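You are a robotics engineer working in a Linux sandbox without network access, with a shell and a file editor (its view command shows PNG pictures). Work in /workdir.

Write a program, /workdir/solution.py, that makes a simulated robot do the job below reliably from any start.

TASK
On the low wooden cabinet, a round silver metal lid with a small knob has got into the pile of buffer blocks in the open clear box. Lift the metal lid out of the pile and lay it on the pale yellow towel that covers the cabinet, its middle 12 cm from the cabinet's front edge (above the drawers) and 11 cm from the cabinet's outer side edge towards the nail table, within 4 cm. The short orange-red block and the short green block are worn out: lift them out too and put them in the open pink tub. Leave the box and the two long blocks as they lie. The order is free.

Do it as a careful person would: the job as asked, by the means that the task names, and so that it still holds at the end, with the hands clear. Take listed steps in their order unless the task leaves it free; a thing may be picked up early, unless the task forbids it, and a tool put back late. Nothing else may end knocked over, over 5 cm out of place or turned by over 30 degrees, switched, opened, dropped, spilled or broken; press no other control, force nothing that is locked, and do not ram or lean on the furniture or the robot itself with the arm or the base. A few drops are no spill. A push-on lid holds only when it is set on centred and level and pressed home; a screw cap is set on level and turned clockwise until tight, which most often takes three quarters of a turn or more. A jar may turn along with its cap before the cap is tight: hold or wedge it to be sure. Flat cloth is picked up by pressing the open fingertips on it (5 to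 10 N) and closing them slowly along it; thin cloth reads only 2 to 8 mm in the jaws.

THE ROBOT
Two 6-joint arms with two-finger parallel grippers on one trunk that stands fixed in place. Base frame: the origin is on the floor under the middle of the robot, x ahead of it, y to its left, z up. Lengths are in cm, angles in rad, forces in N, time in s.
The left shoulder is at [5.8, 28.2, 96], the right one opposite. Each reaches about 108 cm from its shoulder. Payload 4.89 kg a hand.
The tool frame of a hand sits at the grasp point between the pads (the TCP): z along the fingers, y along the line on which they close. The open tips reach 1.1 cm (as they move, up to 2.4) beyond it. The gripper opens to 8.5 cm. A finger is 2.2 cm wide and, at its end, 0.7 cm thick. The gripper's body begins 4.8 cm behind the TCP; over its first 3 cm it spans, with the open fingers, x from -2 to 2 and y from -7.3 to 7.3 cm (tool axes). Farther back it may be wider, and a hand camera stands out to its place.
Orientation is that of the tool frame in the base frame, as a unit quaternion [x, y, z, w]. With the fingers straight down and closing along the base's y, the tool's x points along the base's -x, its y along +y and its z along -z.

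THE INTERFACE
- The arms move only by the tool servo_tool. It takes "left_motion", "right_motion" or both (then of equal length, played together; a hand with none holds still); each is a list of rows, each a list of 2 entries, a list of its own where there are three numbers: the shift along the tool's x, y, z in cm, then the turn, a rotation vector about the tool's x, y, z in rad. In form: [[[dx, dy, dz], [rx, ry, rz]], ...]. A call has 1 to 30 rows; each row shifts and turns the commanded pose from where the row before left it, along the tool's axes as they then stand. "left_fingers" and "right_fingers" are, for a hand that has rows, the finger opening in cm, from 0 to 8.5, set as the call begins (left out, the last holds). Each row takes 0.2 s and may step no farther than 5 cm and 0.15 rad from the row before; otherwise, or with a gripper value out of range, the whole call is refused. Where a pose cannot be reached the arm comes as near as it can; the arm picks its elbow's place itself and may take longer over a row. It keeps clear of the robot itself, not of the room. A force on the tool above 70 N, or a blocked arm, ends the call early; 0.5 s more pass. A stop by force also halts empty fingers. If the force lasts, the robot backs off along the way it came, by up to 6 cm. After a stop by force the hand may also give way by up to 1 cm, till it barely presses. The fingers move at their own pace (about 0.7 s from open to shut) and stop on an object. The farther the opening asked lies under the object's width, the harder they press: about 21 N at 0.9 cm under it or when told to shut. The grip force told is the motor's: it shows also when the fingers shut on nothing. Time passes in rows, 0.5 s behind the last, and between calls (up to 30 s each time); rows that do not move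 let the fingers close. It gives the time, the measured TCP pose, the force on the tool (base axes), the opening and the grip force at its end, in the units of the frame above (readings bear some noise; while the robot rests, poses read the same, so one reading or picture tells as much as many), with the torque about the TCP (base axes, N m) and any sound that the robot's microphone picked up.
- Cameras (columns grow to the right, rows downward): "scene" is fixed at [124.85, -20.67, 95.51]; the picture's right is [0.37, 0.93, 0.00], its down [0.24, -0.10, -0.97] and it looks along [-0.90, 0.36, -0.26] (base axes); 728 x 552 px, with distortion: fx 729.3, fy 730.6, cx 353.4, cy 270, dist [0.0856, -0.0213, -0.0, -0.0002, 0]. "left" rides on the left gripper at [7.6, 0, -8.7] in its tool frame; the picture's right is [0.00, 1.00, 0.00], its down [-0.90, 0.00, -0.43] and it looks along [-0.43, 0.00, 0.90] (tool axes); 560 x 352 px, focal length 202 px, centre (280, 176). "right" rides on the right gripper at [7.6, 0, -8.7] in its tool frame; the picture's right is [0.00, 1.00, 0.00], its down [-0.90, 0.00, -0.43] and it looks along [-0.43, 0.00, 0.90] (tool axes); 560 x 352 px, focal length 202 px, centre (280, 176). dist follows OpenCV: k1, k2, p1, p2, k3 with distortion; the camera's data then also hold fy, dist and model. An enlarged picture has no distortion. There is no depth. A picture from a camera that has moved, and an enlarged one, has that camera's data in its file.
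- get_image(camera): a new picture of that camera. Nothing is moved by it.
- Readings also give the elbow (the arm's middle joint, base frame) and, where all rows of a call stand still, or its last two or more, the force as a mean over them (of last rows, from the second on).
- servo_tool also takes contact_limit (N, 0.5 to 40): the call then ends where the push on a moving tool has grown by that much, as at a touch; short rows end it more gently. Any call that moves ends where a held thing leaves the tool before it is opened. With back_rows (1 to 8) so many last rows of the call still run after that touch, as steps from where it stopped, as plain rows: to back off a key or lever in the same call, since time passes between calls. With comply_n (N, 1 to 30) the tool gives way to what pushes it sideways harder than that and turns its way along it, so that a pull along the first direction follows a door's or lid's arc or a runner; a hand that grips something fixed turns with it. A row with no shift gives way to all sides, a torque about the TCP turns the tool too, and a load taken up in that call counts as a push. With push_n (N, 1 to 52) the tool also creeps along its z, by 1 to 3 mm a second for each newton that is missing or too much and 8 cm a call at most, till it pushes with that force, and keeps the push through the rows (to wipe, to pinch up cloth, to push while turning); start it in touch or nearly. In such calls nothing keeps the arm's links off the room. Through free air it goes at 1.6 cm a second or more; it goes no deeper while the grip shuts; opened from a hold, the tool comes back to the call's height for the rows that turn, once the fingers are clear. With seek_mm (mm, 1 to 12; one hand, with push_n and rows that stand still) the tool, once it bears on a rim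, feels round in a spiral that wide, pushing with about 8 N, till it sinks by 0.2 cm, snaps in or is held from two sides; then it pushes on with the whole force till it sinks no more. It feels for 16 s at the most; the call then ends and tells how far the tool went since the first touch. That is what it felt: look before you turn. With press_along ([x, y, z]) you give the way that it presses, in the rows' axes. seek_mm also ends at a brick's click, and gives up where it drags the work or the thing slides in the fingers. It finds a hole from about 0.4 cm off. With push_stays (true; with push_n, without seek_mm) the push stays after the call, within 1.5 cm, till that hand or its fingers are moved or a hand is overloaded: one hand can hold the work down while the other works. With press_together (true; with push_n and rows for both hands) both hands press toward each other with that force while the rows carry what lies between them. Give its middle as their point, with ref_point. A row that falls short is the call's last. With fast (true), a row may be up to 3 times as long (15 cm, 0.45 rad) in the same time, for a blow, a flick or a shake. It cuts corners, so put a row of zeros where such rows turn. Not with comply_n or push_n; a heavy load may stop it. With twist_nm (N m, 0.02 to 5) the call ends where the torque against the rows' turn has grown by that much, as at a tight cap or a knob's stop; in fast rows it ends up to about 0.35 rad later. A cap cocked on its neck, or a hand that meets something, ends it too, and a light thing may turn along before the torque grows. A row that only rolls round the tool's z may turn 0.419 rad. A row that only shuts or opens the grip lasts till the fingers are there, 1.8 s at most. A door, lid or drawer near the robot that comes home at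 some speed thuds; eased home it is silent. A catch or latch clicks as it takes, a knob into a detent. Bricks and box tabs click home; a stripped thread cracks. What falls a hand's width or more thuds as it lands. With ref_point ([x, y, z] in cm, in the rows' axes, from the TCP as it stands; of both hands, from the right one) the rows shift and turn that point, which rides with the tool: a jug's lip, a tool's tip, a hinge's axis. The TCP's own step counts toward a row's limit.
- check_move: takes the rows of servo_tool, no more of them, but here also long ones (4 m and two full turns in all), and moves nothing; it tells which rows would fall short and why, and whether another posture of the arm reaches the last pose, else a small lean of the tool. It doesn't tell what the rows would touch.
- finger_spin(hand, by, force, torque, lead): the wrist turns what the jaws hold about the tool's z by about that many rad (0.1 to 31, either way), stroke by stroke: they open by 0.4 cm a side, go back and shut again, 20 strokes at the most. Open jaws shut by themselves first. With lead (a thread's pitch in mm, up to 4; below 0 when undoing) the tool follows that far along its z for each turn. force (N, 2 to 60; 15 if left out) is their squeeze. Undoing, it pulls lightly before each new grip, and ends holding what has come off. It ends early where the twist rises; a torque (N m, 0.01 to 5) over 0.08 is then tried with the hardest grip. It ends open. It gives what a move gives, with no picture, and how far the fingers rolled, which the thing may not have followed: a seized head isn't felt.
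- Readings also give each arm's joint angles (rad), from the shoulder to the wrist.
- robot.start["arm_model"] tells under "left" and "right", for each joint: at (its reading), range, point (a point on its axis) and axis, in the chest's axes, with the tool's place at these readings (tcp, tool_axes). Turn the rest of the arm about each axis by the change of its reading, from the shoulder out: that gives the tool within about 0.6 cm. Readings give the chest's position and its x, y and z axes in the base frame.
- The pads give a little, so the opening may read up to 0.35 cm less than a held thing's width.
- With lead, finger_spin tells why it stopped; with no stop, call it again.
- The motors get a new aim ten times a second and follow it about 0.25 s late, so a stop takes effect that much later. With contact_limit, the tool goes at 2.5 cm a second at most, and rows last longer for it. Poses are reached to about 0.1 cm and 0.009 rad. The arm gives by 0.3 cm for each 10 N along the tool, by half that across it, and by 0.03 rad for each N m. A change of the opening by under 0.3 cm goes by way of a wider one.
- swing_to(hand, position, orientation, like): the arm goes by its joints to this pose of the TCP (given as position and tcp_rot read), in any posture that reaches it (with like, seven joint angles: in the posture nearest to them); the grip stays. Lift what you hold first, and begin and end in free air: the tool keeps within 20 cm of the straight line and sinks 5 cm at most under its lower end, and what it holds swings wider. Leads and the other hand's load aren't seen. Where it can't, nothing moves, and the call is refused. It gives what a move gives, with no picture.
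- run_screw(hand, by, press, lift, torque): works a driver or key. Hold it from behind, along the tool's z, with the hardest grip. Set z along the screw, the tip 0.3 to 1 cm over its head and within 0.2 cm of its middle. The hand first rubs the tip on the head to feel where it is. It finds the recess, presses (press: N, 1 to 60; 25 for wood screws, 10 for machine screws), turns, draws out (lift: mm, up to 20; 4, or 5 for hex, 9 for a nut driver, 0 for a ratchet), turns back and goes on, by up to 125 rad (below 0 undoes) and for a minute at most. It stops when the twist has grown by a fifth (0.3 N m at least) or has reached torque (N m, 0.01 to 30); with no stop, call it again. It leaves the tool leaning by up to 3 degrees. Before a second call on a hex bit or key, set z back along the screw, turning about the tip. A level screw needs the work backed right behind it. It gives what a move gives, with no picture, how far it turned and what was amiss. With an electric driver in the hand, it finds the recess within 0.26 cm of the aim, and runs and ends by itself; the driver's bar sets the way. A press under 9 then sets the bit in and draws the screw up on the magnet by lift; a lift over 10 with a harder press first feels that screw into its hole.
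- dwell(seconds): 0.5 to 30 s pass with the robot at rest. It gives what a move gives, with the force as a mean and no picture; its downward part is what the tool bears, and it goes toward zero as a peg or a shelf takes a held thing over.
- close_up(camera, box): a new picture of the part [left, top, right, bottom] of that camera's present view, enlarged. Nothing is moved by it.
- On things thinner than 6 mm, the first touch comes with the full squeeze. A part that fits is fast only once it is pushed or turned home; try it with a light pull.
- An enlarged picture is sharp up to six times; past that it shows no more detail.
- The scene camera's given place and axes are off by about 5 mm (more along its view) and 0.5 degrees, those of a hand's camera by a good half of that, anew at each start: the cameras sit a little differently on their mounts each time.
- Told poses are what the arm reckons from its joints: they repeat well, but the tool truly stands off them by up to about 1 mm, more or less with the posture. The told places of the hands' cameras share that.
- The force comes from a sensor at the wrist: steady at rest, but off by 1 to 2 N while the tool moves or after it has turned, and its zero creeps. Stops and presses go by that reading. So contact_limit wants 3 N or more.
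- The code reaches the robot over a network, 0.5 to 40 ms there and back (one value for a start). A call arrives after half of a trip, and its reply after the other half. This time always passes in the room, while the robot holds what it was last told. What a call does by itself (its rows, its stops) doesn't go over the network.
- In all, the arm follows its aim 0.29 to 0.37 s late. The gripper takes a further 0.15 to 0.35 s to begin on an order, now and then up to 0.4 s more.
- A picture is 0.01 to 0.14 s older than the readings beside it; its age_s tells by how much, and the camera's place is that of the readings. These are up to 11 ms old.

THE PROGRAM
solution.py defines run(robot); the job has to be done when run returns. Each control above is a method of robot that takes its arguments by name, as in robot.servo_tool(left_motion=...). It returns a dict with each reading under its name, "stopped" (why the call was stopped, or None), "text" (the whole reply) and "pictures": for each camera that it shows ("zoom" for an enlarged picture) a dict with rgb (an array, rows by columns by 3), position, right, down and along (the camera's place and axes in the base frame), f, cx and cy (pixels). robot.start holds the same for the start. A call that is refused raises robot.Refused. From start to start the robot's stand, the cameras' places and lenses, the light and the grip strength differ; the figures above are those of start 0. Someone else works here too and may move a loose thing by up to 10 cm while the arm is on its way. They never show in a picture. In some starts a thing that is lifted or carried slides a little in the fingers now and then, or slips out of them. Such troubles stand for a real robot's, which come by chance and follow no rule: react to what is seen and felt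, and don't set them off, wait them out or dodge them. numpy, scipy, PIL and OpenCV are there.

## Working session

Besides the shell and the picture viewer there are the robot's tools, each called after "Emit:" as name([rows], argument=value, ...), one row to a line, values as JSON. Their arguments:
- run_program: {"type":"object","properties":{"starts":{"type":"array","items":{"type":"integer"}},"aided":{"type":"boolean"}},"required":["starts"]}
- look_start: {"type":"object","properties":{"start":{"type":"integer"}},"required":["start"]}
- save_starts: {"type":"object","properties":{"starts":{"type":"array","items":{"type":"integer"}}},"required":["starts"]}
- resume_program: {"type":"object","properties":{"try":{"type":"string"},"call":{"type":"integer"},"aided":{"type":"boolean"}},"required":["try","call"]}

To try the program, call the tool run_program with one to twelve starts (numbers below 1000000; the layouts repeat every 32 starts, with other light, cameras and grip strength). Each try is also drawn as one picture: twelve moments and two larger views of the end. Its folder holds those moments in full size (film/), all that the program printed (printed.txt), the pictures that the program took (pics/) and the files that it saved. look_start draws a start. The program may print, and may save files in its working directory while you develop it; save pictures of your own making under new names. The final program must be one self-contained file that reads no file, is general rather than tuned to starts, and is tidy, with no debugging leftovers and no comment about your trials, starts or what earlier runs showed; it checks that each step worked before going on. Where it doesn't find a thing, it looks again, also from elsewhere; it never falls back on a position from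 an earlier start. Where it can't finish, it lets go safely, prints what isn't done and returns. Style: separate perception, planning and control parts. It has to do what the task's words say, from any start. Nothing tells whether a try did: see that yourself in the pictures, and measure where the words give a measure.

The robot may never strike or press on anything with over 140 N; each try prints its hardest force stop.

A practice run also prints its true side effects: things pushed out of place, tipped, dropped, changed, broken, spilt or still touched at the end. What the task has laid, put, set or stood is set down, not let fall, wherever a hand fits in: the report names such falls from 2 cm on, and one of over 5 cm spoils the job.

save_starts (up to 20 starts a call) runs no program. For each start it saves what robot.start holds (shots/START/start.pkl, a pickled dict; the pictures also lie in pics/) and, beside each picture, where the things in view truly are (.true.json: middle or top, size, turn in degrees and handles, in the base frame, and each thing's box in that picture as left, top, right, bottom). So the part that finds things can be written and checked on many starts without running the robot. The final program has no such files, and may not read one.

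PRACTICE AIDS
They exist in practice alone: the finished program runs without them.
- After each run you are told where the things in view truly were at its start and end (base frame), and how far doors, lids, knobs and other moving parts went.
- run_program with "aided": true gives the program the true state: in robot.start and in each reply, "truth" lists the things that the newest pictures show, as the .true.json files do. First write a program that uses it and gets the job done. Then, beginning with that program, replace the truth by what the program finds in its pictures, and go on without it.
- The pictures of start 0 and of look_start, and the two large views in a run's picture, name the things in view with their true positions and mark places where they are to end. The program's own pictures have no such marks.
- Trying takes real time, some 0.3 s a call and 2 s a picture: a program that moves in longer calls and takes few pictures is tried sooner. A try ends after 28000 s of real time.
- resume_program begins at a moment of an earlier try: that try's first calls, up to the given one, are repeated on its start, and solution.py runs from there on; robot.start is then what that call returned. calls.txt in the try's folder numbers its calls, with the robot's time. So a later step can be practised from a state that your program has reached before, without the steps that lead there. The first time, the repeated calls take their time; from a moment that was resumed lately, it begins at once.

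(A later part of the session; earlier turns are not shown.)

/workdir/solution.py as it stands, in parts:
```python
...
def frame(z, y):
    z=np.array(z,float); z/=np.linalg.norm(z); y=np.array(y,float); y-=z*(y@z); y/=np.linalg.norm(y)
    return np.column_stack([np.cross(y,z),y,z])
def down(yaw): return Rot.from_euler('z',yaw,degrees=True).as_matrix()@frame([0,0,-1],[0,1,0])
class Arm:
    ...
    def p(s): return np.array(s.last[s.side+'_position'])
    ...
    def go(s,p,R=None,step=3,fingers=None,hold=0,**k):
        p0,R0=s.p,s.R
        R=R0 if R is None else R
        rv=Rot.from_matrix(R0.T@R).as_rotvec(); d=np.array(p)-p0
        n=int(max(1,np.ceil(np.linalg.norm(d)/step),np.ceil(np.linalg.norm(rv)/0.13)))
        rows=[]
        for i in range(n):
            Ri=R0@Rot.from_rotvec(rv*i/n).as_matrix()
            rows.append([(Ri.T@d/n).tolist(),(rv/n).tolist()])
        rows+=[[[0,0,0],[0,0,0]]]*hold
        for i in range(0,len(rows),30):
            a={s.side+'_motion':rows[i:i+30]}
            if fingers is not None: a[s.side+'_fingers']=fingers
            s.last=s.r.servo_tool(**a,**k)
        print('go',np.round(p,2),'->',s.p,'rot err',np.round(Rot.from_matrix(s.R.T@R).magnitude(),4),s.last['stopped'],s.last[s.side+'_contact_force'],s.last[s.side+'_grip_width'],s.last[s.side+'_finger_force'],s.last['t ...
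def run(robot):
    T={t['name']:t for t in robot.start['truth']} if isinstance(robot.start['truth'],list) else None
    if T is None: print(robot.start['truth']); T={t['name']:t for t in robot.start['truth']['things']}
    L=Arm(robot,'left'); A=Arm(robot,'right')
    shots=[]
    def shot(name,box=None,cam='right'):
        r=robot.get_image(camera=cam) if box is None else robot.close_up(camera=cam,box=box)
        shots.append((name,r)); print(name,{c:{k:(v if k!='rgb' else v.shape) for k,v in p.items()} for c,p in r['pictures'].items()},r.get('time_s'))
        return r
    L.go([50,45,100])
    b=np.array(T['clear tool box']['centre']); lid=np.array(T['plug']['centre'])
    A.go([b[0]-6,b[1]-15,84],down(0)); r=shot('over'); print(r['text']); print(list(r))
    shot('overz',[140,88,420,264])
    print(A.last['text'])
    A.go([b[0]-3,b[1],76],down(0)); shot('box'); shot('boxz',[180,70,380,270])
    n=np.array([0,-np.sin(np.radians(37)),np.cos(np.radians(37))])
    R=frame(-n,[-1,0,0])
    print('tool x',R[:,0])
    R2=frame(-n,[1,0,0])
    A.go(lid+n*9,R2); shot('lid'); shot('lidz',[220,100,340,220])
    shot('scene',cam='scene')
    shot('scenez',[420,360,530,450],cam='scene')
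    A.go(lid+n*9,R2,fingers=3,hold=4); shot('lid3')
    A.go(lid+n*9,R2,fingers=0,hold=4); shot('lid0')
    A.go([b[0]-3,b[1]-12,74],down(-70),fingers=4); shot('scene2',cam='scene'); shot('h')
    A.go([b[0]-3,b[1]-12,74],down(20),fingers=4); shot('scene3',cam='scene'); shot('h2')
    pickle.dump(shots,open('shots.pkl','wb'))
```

View /workdir/v/a.png

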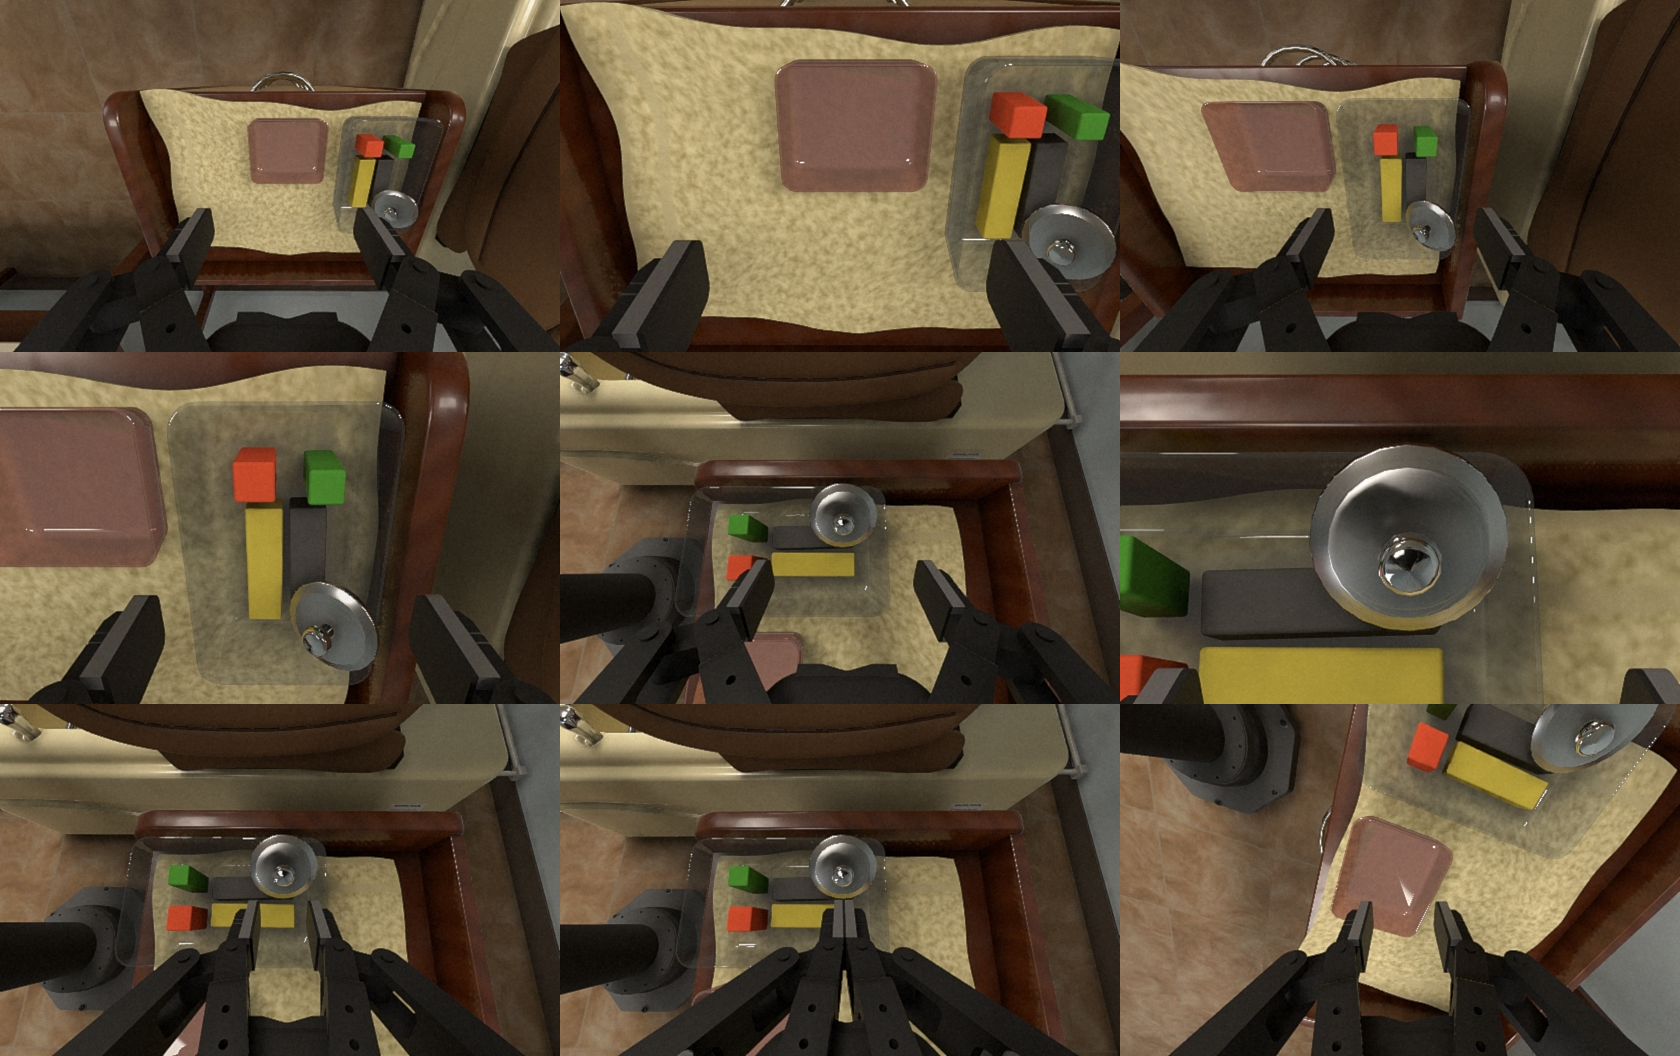

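View /workdir/v/b.png

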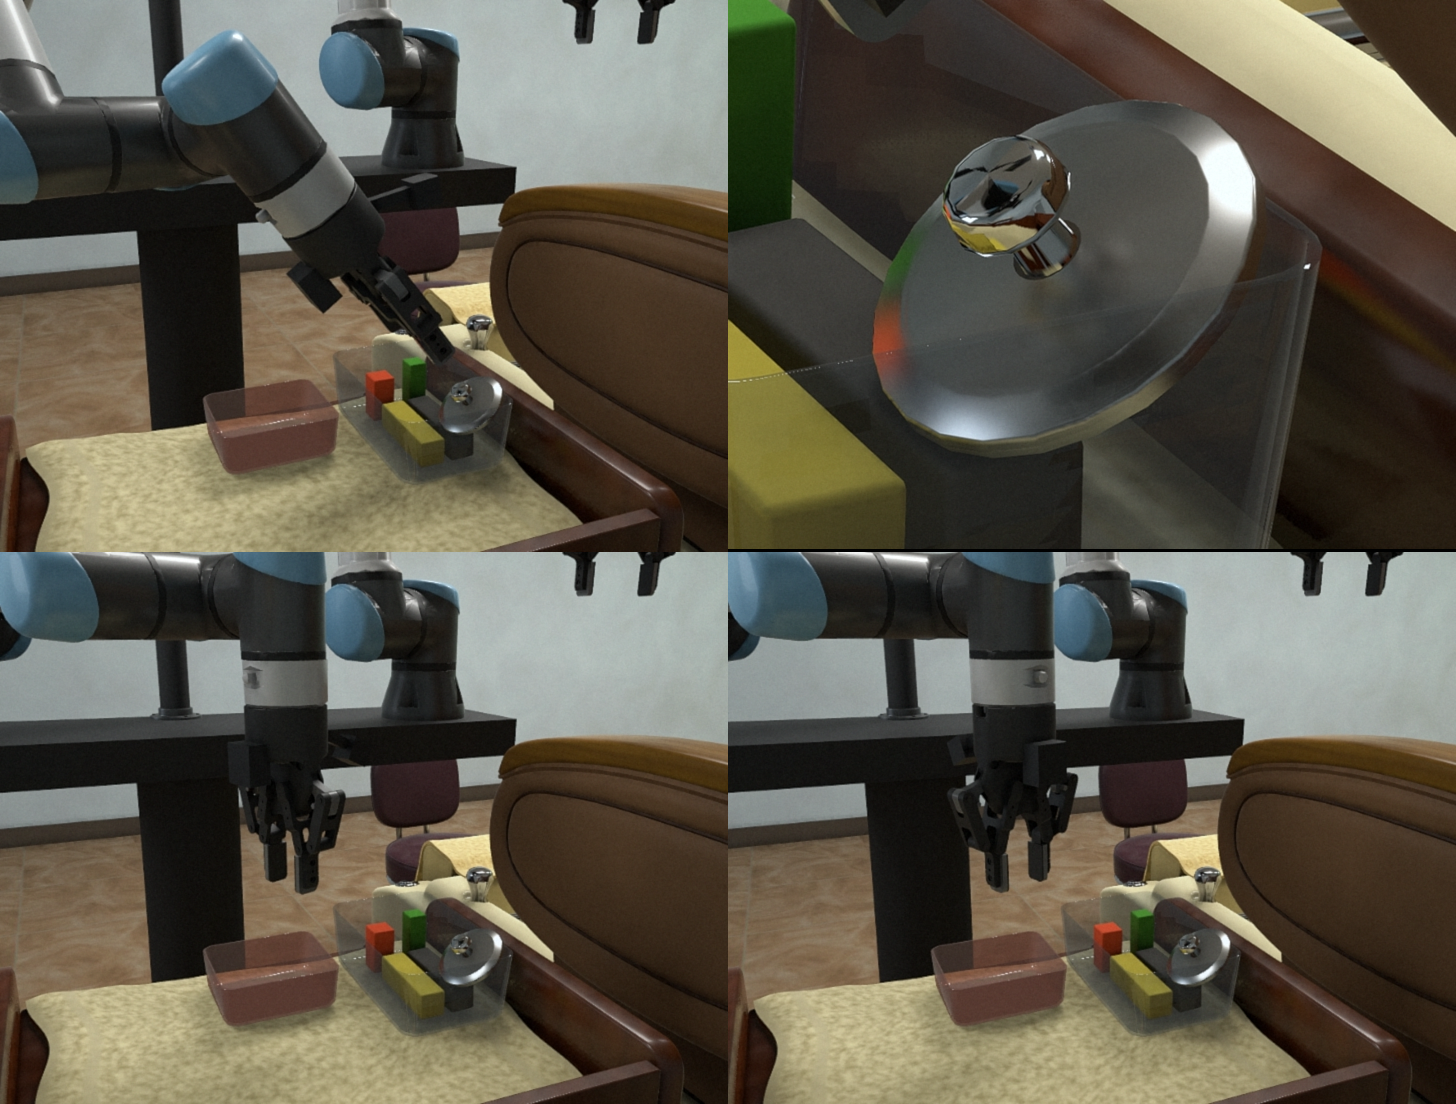

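```bash
cd /workdir; python3 - <<'E'
s=open('solution.py').read()
base=s[:s.index('def run(robot)')]
base=base.replace("""            s.last=s.r.servo_tool(**a,**k)
""","""            s.last=s.r.servo_tool(**a,**k)
            if s.last['stopped']: break
""").replace(",list(s.last['pictures']))",",[l for l in s.last['text'].split('\\n') if not l.startswith(('left','right','chest','time'))])")
open('base.py','w').write(base)
open('solution.py','w').write(base+'''
def run(robot):
    T={}
    def upd(r):
        for t in r['truth']:
            o=T.get(t['name'])
            if o and np.linalg.norm(np.array(o['centre'])-t['centre'])>0.25: print('   MOVED',t['name'],o['centre'],t['centre'],t.get('yaw'),t.get('tilt'))
            T[t['name']]=t
    upd(robot.start)
    L=Arm(robot,'left'); A=Arm(robot,'right')
    shots=[]
    def shot(name,box=None,cam='right'):
        r=robot.get_image(camera=cam) if box is None else robot.close_up(camera=cam,box=box)
        upd(r); shots.append(dict(name=name,pic=list(r['pictures'].values())[0],truth=dict(T),p=A.p,R=A.R,w=A.last['right_grip_width']))
    C=lambda n: np.array(T[n]['centre'])
    Z=np.array([0,0,1.])
    L.go([50,45,100])
    goal=C('cream cabinet towel')+[-4.2,-13.6,0]
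    t=C('cream cabinet towel')
    A.go([t[0]+2,t[1],86],down(0),hold=1); shot('over'); shot('overz',[112,0,448,211])
    A.go([t[0]-2,t[1]-8,72],down(0),hold=1); shot('fingers',[175,170,385,302])
    def lidpose():
        c=C('plug'); h=np.array(T['plug']['handles'][0]); a=h-c; a[2]=0
        tl=np.radians(T['plug']['tilt'])
        a=a/np.linalg.norm(a) if tl>0.15 else np.array([0,-1.,0])
        n=a*np.sin(tl)+Z*np.cos(tl)
        return c,n,frame(-n,np.cross(Z,a))
    c,n,R=lidpose()
    A.go(c+[0,-9,12],down(0),hold=1); shot('lidA',[140,40,420,216])
    for k in range(2):
        c,n,R=lidpose()
        A.go(c+n*(9,5.5)[k],R,fingers=4,hold=1); shot('lid%d'%k,[170,110,390,248])
    c,n,R=lidpose()
    A.go(c+n*2.25,R,step=1,contact_limit=5)
    A.go(A.p,fingers=0,hold=4); shot('lidgrip')
    A.go(A.p+n*1+Z*3,step=1); A.go(A.p+Z*3,down(-90)); shot('lidup')
    A.go([goal[0],goal[1],A.p[2]],down(-60)); 
    A.go([goal[0],goal[1],65.5],down(-60)); shot('lidlow')
    A.go([goal[0],goal[1],62.5],down(-60),step=.25,contact_limit=4); shot('lidset')
    A.go(A.p,fingers=4.5,hold=3)
    A.go(A.p+Z*12)
    for nm,dy in (('orange buffer block',-2.2),('green buffer block',2.2)):
        top=lambda: np.array([*C(nm)[:2],T[nm]['foot_top_z'][1]])
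        A.go(top()+[0,-5,11],down(-90),fingers=4.5,hold=1); shot('b1')
        A.go(top()+[0,0,5],down(-90),hold=1); shot('b2')
        A.go(top()+[0,0,0.55],down(-90),step=1,contact_limit=5)
        z=A.p[2]
        A.go(A.p,fingers=0,hold=4); shot('bgrip')
        A.go(A.p+Z*8.5,step=2); shot('bup')
        g=C('pink tub')+[0,dy,0]
        A.go([g[0],g[1],A.p[2]]); shot('bover')
        g=C('pink tub')+[0,dy,0]
        A.go([g[0],g[1],z+1.2])
        A.go([g[0],g[1],z-1],step=.25,contact_limit=4)
        A.go(A.p,fingers=4.2,hold=3)
        A.go(A.p+Z*10)
    A.go([t[0]+2,t[1],86],down(0),fingers=8.5); shot('end',[112,0,448,211])
    pickle.dump(shots,open('shots.pkl','wb'))
    print('.'*3000)
''')
E
```

```text
(no output)
```

Emit:
run_program(starts=[0], aided=true)

```text
start 0: the program ran to its end; ended at 71 s after 57 calls; force stops 0; side effects: none; picture: runs/004_start0/film.png
truly, at the start (base frame, cm): plug middle [70.2, 13.5, 66.0], turned 1.0 degrees; cream cabinet towel middle [69.2, -3.4, 59.8], its own corners [[52.7, -25.2, 59.8], [82.7, -25.5, 60.1], [84.3, 16.7, 59.8], [54.4, 17.3, 59.8]], 100% lying open; green buffer block middle [60.2, 13.3, 63.3], turned 0.0 degrees; pink tub middle [61.2, -3.1, 62.1], turned 0.0 degrees; orange buffer block middle [60.2, 9.2, 62.7], turned 0.0 degrees; first chair outer armrest middle [63.5, 43.8, 68.0], turned to -0.0 degrees (shut 0.0, open 100.0); grey buffer block middle [67.0, 12.7, 61.7], turned 1.0 degrees; clear tool box middle [65.0, 11.0, 63.3], turned 0.0 degrees; yellow buffer block middle [67.0, 9.6, 61.7], turned 0.0 degrees
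truly, at the end (base frame, cm): plug middle [65.1, -17.0, 61.4], turned 31.0 degrees; cream cabinet towel middle [69.0, -3.4, 59.8], its own corners [[52.4, -25.1, 59.9], [82.3, -25.5, 60.1], [84.3, 16.6, 59.8], [54.4, 17.3, 59.8]], 100% lying open; green buffer block middle [61.2, -1.0, 63.2], turned 0.0 degrees; pink tub middle [61.2, -3.3, 62.1], turned 0.0 degrees; orange buffer block middle [61.2, -5.4, 62.7], turned 0.0 degrees; yellow buffer block middle [67.0, 9.6, 61.7], turned 0.0 degrees; clear tool box middle [65.0, 11.0, 63.3], turned 0.0 degrees; grey buffer block middle [66.9, 12.6, 61.7], turned 2.0 degrees; first chair outer armrest middle [63.5, 43.8, 68.0], turned to -0.0 degrees (shut 0.0, open 100.0); first cabinet top drawer middle [66.1, -3.7, 49.8], slid to 0.0 (shut 0.0, open 26.0)
truly, parts that move: first chair outer armrest turns from 0 (shut) to 100 (open) degrees: -0 at the start, -0 to -0 on the way, -0 at the end; first cabinet top drawer slides from 0 (shut) to 260 (open) mm: 0 at the start, 0 to 0 on the way, 0 at the end
........................................................................................................................................................................................................................................................................................................................................................................................................................................................................................................................................................................................................................................................................................................................................................................................................................................................................................................................................................................................................................................................................................................................................................................................................................................................................................................................................................................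...........................................................................................................................................................................................................................................................................................................................................................................................................................................................................................................................................................................................................................................................................................................................................................................................................................................................................................................................................................................................................................................................................................................................................................................................................................
```

```bash
cd /workdir; cut -c1-260 runs/004_start0/printed.txt
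```

```text
go [ 50  45 100] -> [ 49.93  44.95 100.03] rot err 0.002 None [0.2, 0.1, -0.3] 8.52 0.1 2.8 []
go [71.2 -3.4 86. ] -> [71.2  -3.33 85.95] rot err 0.002 None [-0.4, -0.1, -0.3] 8.52 0.2 5.4 []
go [ 67.2 -11.4  72. ] -> [ 67.24 -11.39  72.  ] rot err 0.0 None [0.1, 0.3, -0.5] 8.52 0.0 7.5 []
go [70.2  4.5 78. ] -> [70.15  4.52 78.01] rot err 0.0 None [-0.2, -0.4, -0.1] 8.52 0.2 9.5 []
go [70.2   8.08 73.19] -> [70.18  8.05 73.22] rot err 0.0054 None [-4.1, 5.0, -2.6] 4.04 0.1 13.0 []
go [70.2  10.19 70.39] -> [70.23 10.18 70.31] rot err 0.0076 None [-5.1, 5.5, -2.1] 4.04 0.1 14.2 []
go [70.2  12.15 67.8 ] -> [70.19 12.25 67.86] rot err 0.0052 None [0.8, 0.7, -0.6] 4.04 0.0 16.3 []
go [70.19 12.25 67.86] -> [70.16 12.12 67.85] rot err 0.0019 None [0.2, 0.3, -0.1] 2.08 20.2 18.6 []
go [70.16 11.52 71.65] -> [70.15 11.5  71.61] rot err 0.0 None [0.5, 1.0, -0.9] 2.08 21.3 20.0 []
go [70.15 11.5  74.61] -> [70.2  11.59 74.59] rot err 0.004 None [-0.2, -0.2, -2.2] 2.08 20.6 21.6 []
   MOVED plug [70.1, 13.6, 66.0] [70.2, 11.7, 72.3] 1.0 0
go [ 65.   -17.    74.59] -> [ 64.76 -17.03  74.65] rot err 0.0092 None [1.1, -1.6, -1.2] 2.08 20.9 24.2 []
go [ 65.  -17.   65.5] -> [ 65.1  -16.97  65.51] rot err 0.0028 None [0.9, -1.3, -0.2] 2.08 21.0 25.6 []
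   MOVED plug [70.2, 11.7, 72.3] [65.1, -16.9, 63.2] 31.0 0
go [ 65.  -17.   62.5] -> [ 65.   -17.03  63.64] rot err 0.0044 stopped in row 11 (right hand): the force on the tool changed by as much as was asked; the commanded pose now lies on the row's line, as far along as the tool got [1.1, 0.4, 0.9] 2.08 20.5 28.5 ["
   MOVED plug [65.1, -16.9, 63.2] [65.0, -17.0, 61.3] 31.0 0
go [ 65.   -17.03  63.64] -> [ 64.97 -17.03  63.6 ] rot err 0.0 None [-0.3, 0.3, -0.7] 4.56 0.1 30.5 []
go [ 64.97 -17.03  75.6 ] -> [ 65.03 -17.07  75.56] rot err 0.0 None [-0.1, -0.3, -1.0] 4.56 0.0 31.9 []
go [60.2  4.2 76. ] -> [60.11  4.23 76.03] rot err 0.006 None [-1.3, 1.3, -1.6] 4.56 0.0 34.3 []
go [60.2  9.2 70. ] -> [60.19  9.14 70.05] rot err 0.0063 None [-1.2, 1.8, -1.3] 4.56 0.0 35.8 []
go [60.2   9.2  65.55] -> [60.22  9.16 65.51] rot err 0.0053 None [0.0, -1.1, -0.2] 4.56 0.0 38.2 []
go [60.22  9.16 65.51] -> [60.23  9.16 65.52] rot err 0.0028 None [0.0, -0.3, -0.3] 2.4 21.1 40.4 []
go [60.23  9.16 74.02] -> [60.23  9.2  74.08] rot err 0.0028 None [-0.5, -0.4, -0.4] 2.4 20.9 42.1 []
   MOVED orange buffer block [60.2, 9.2, 62.7] [60.2, 9.2, 71.3] 0.0 0
go [61.2  -5.3  74.08] -> [61.23 -5.3  74.02] rot err 0.002 None [-0.4, -0.3, -1.3] 2.4 20.8 43.7 []
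   MOVED orange buffer block [60.2, 9.2, 71.3] [61.2, -5.3, 71.2] 0.0 0
go [61.2  -5.3  66.71] -> [61.13 -5.28 66.62] rot err 0.002 None [-0.4, -0.1, -0.5] 2.4 21.1 45.0 []
go [61.2  -5.3  64.51] -> [61.24 -5.32 65.5 ] rot err 0.0 stopped in row 8 (right hand): the force on the tool changed by as much as was asked; the commanded pose now lies on the row's line, as far along as the tool got [0.5, -1.3, 1.4] 2.4 20.8 47.0 ["stopped
go [61.24 -5.32 65.5 ] -> [61.24 -5.31 65.5 ] rot err 0.0 None [0.1, -0.6, -0.4] 4.2 0.0 49.0 []
go [61.24 -5.31 75.5 ] -> [61.21 -5.3  75.47] rot err 0.002 None [0.0, -0.6, -0.1] 4.2 0.0 50.4 []
go [60.2  8.2 77.1] -> [60.09  8.27 77.14] rot err 0.0085 None [-0.1, -0.8, 0.4] 4.52 0.1 52.2 []
   MOVED orange buffer block [61.2, -5.3, 71.2] [61.2, -5.3, 62.7] 0.0 0
go [60.2 13.2 71.1] -> [60.22 13.12 71.07] rot err 0.0066 None [0.1, -0.3, 0.1] 4.52 0.0 53.7 []
go [60.2  13.2  66.65] -> [60.2  13.23 66.66] rot err 0.0063 None [0.1, 0.4, 1.2] 4.52 0.0 56.0 []
go [60.2  13.23 66.66] -> [60.2  13.24 66.67] rot err 0.0 None [0.0, -0.2, 0.8] 2.0 21.0 58.1 []
go [60.2  13.24 75.17] -> [60.19 13.22 75.15] rot err 0.0 None [0.1, -0.1, 0.0] 2.0 20.6 59.7 []
   MOVED green buffer block [60.2, 13.2, 63.3] [60.2, 13.2, 71.7] 0.0 0
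go [61.2  -0.9  75.15] -> [61.16 -0.96 75.29] rot err 0.004 None [-0.5, -0.7, 0.4] 2.0 21.0 61.5 []
   MOVED green buffer block [60.2, 13.2, 71.7] [61.1, -1.0, 71.9] 0.0 0
go [61.2  -0.9  67.86] -> [61.18 -0.83 67.83] rot err 0.0 None [-0.3, -0.7, 0.4] 2.0 21.3 62.7 []
go [61.2  -0.9  65.66] -> [61.2  -0.89 66.63] rot err 0.002 stopped in row 8 (right hand): the force on the tool changed by as much as was asked; the commanded pose now lies on the row's line, as far along as the tool got [0.4, 0.4, 0.9] 2.0 20.6 64.8 ["stoppe
go [61.2  -0.89 66.63] -> [61.2  -0.91 66.52] rot err 0.0 None [0.3, 0.6, 0.2] 4.2 0.1 66.7 []
go [61.2  -0.91 76.52] -> [61.25 -0.88 76.59] rot err 0.002 None [-0.1, 0.0, -0.6] 4.2 0.0 68.1 []
go [71.2 -3.4 86. ] -> [71.12 -3.52 85.92] rot err 0.0072 None [4.6, -4.4, 3.1] 8.48 0.1 71.3 []
   MOVED green buffer block [61.1, -1.0, 71.9] [61.2, -1.0, 63.2] 0.0 0
....................................................................................................................................................................................................................................................................
```

View /workdir/runs/004_start0/film.png

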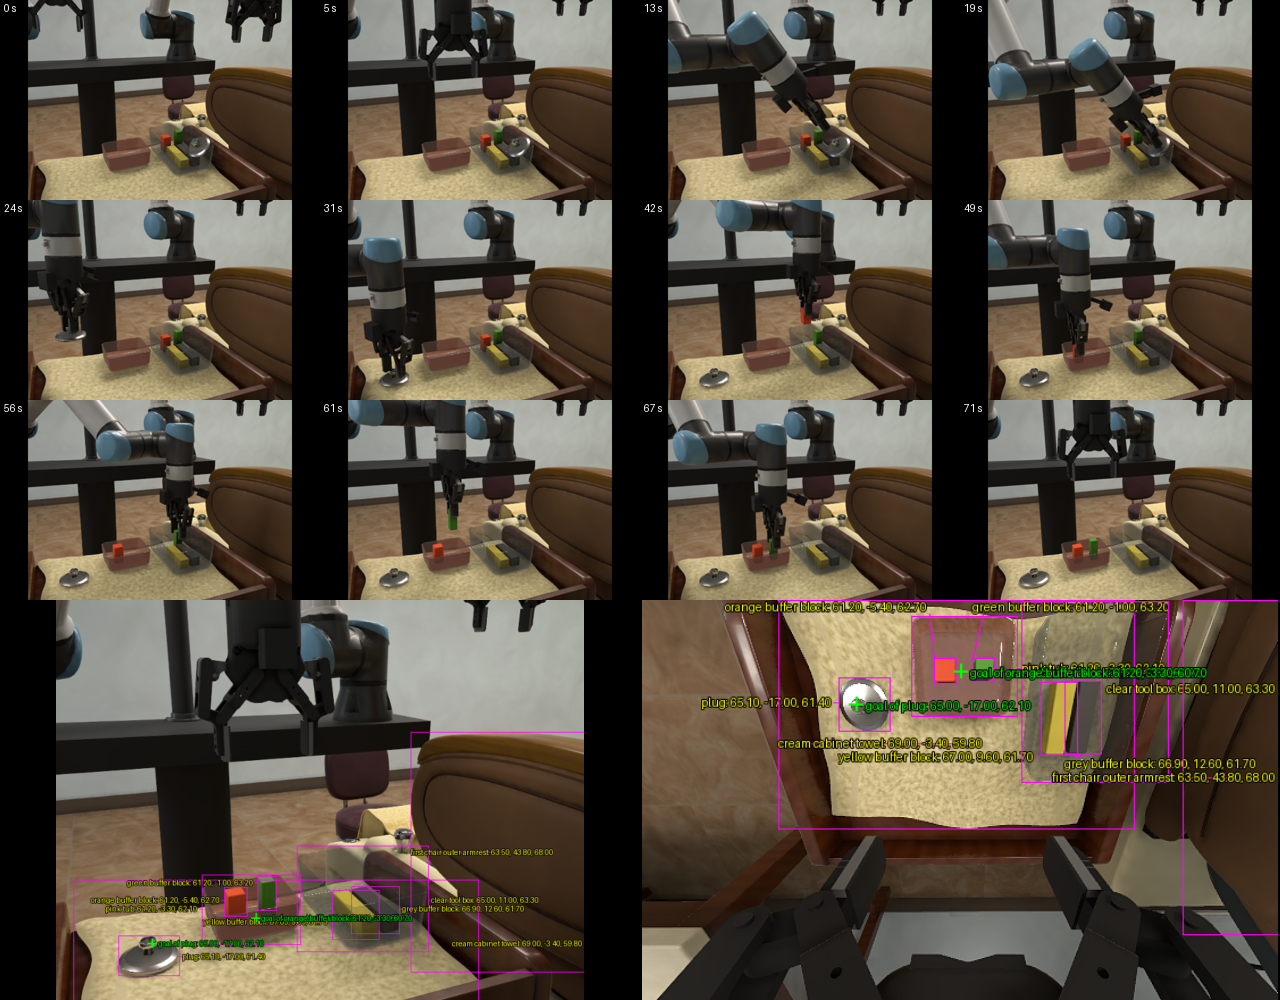

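```bash
cd /workdir; sed -i "/print('.'\*3000)/d" solution.py; python3 - <<'E'
hdr='''import builtins
def print(*a):
    with open('log.txt','a') as f: builtins.print(*a,file=f)
'''
for n in ('solution.py','base.py'):
    s=open(n).read(); open(n,'w').write(hdr+s)
E
cp solution.py aided1.py
```

```text
(no output)
```

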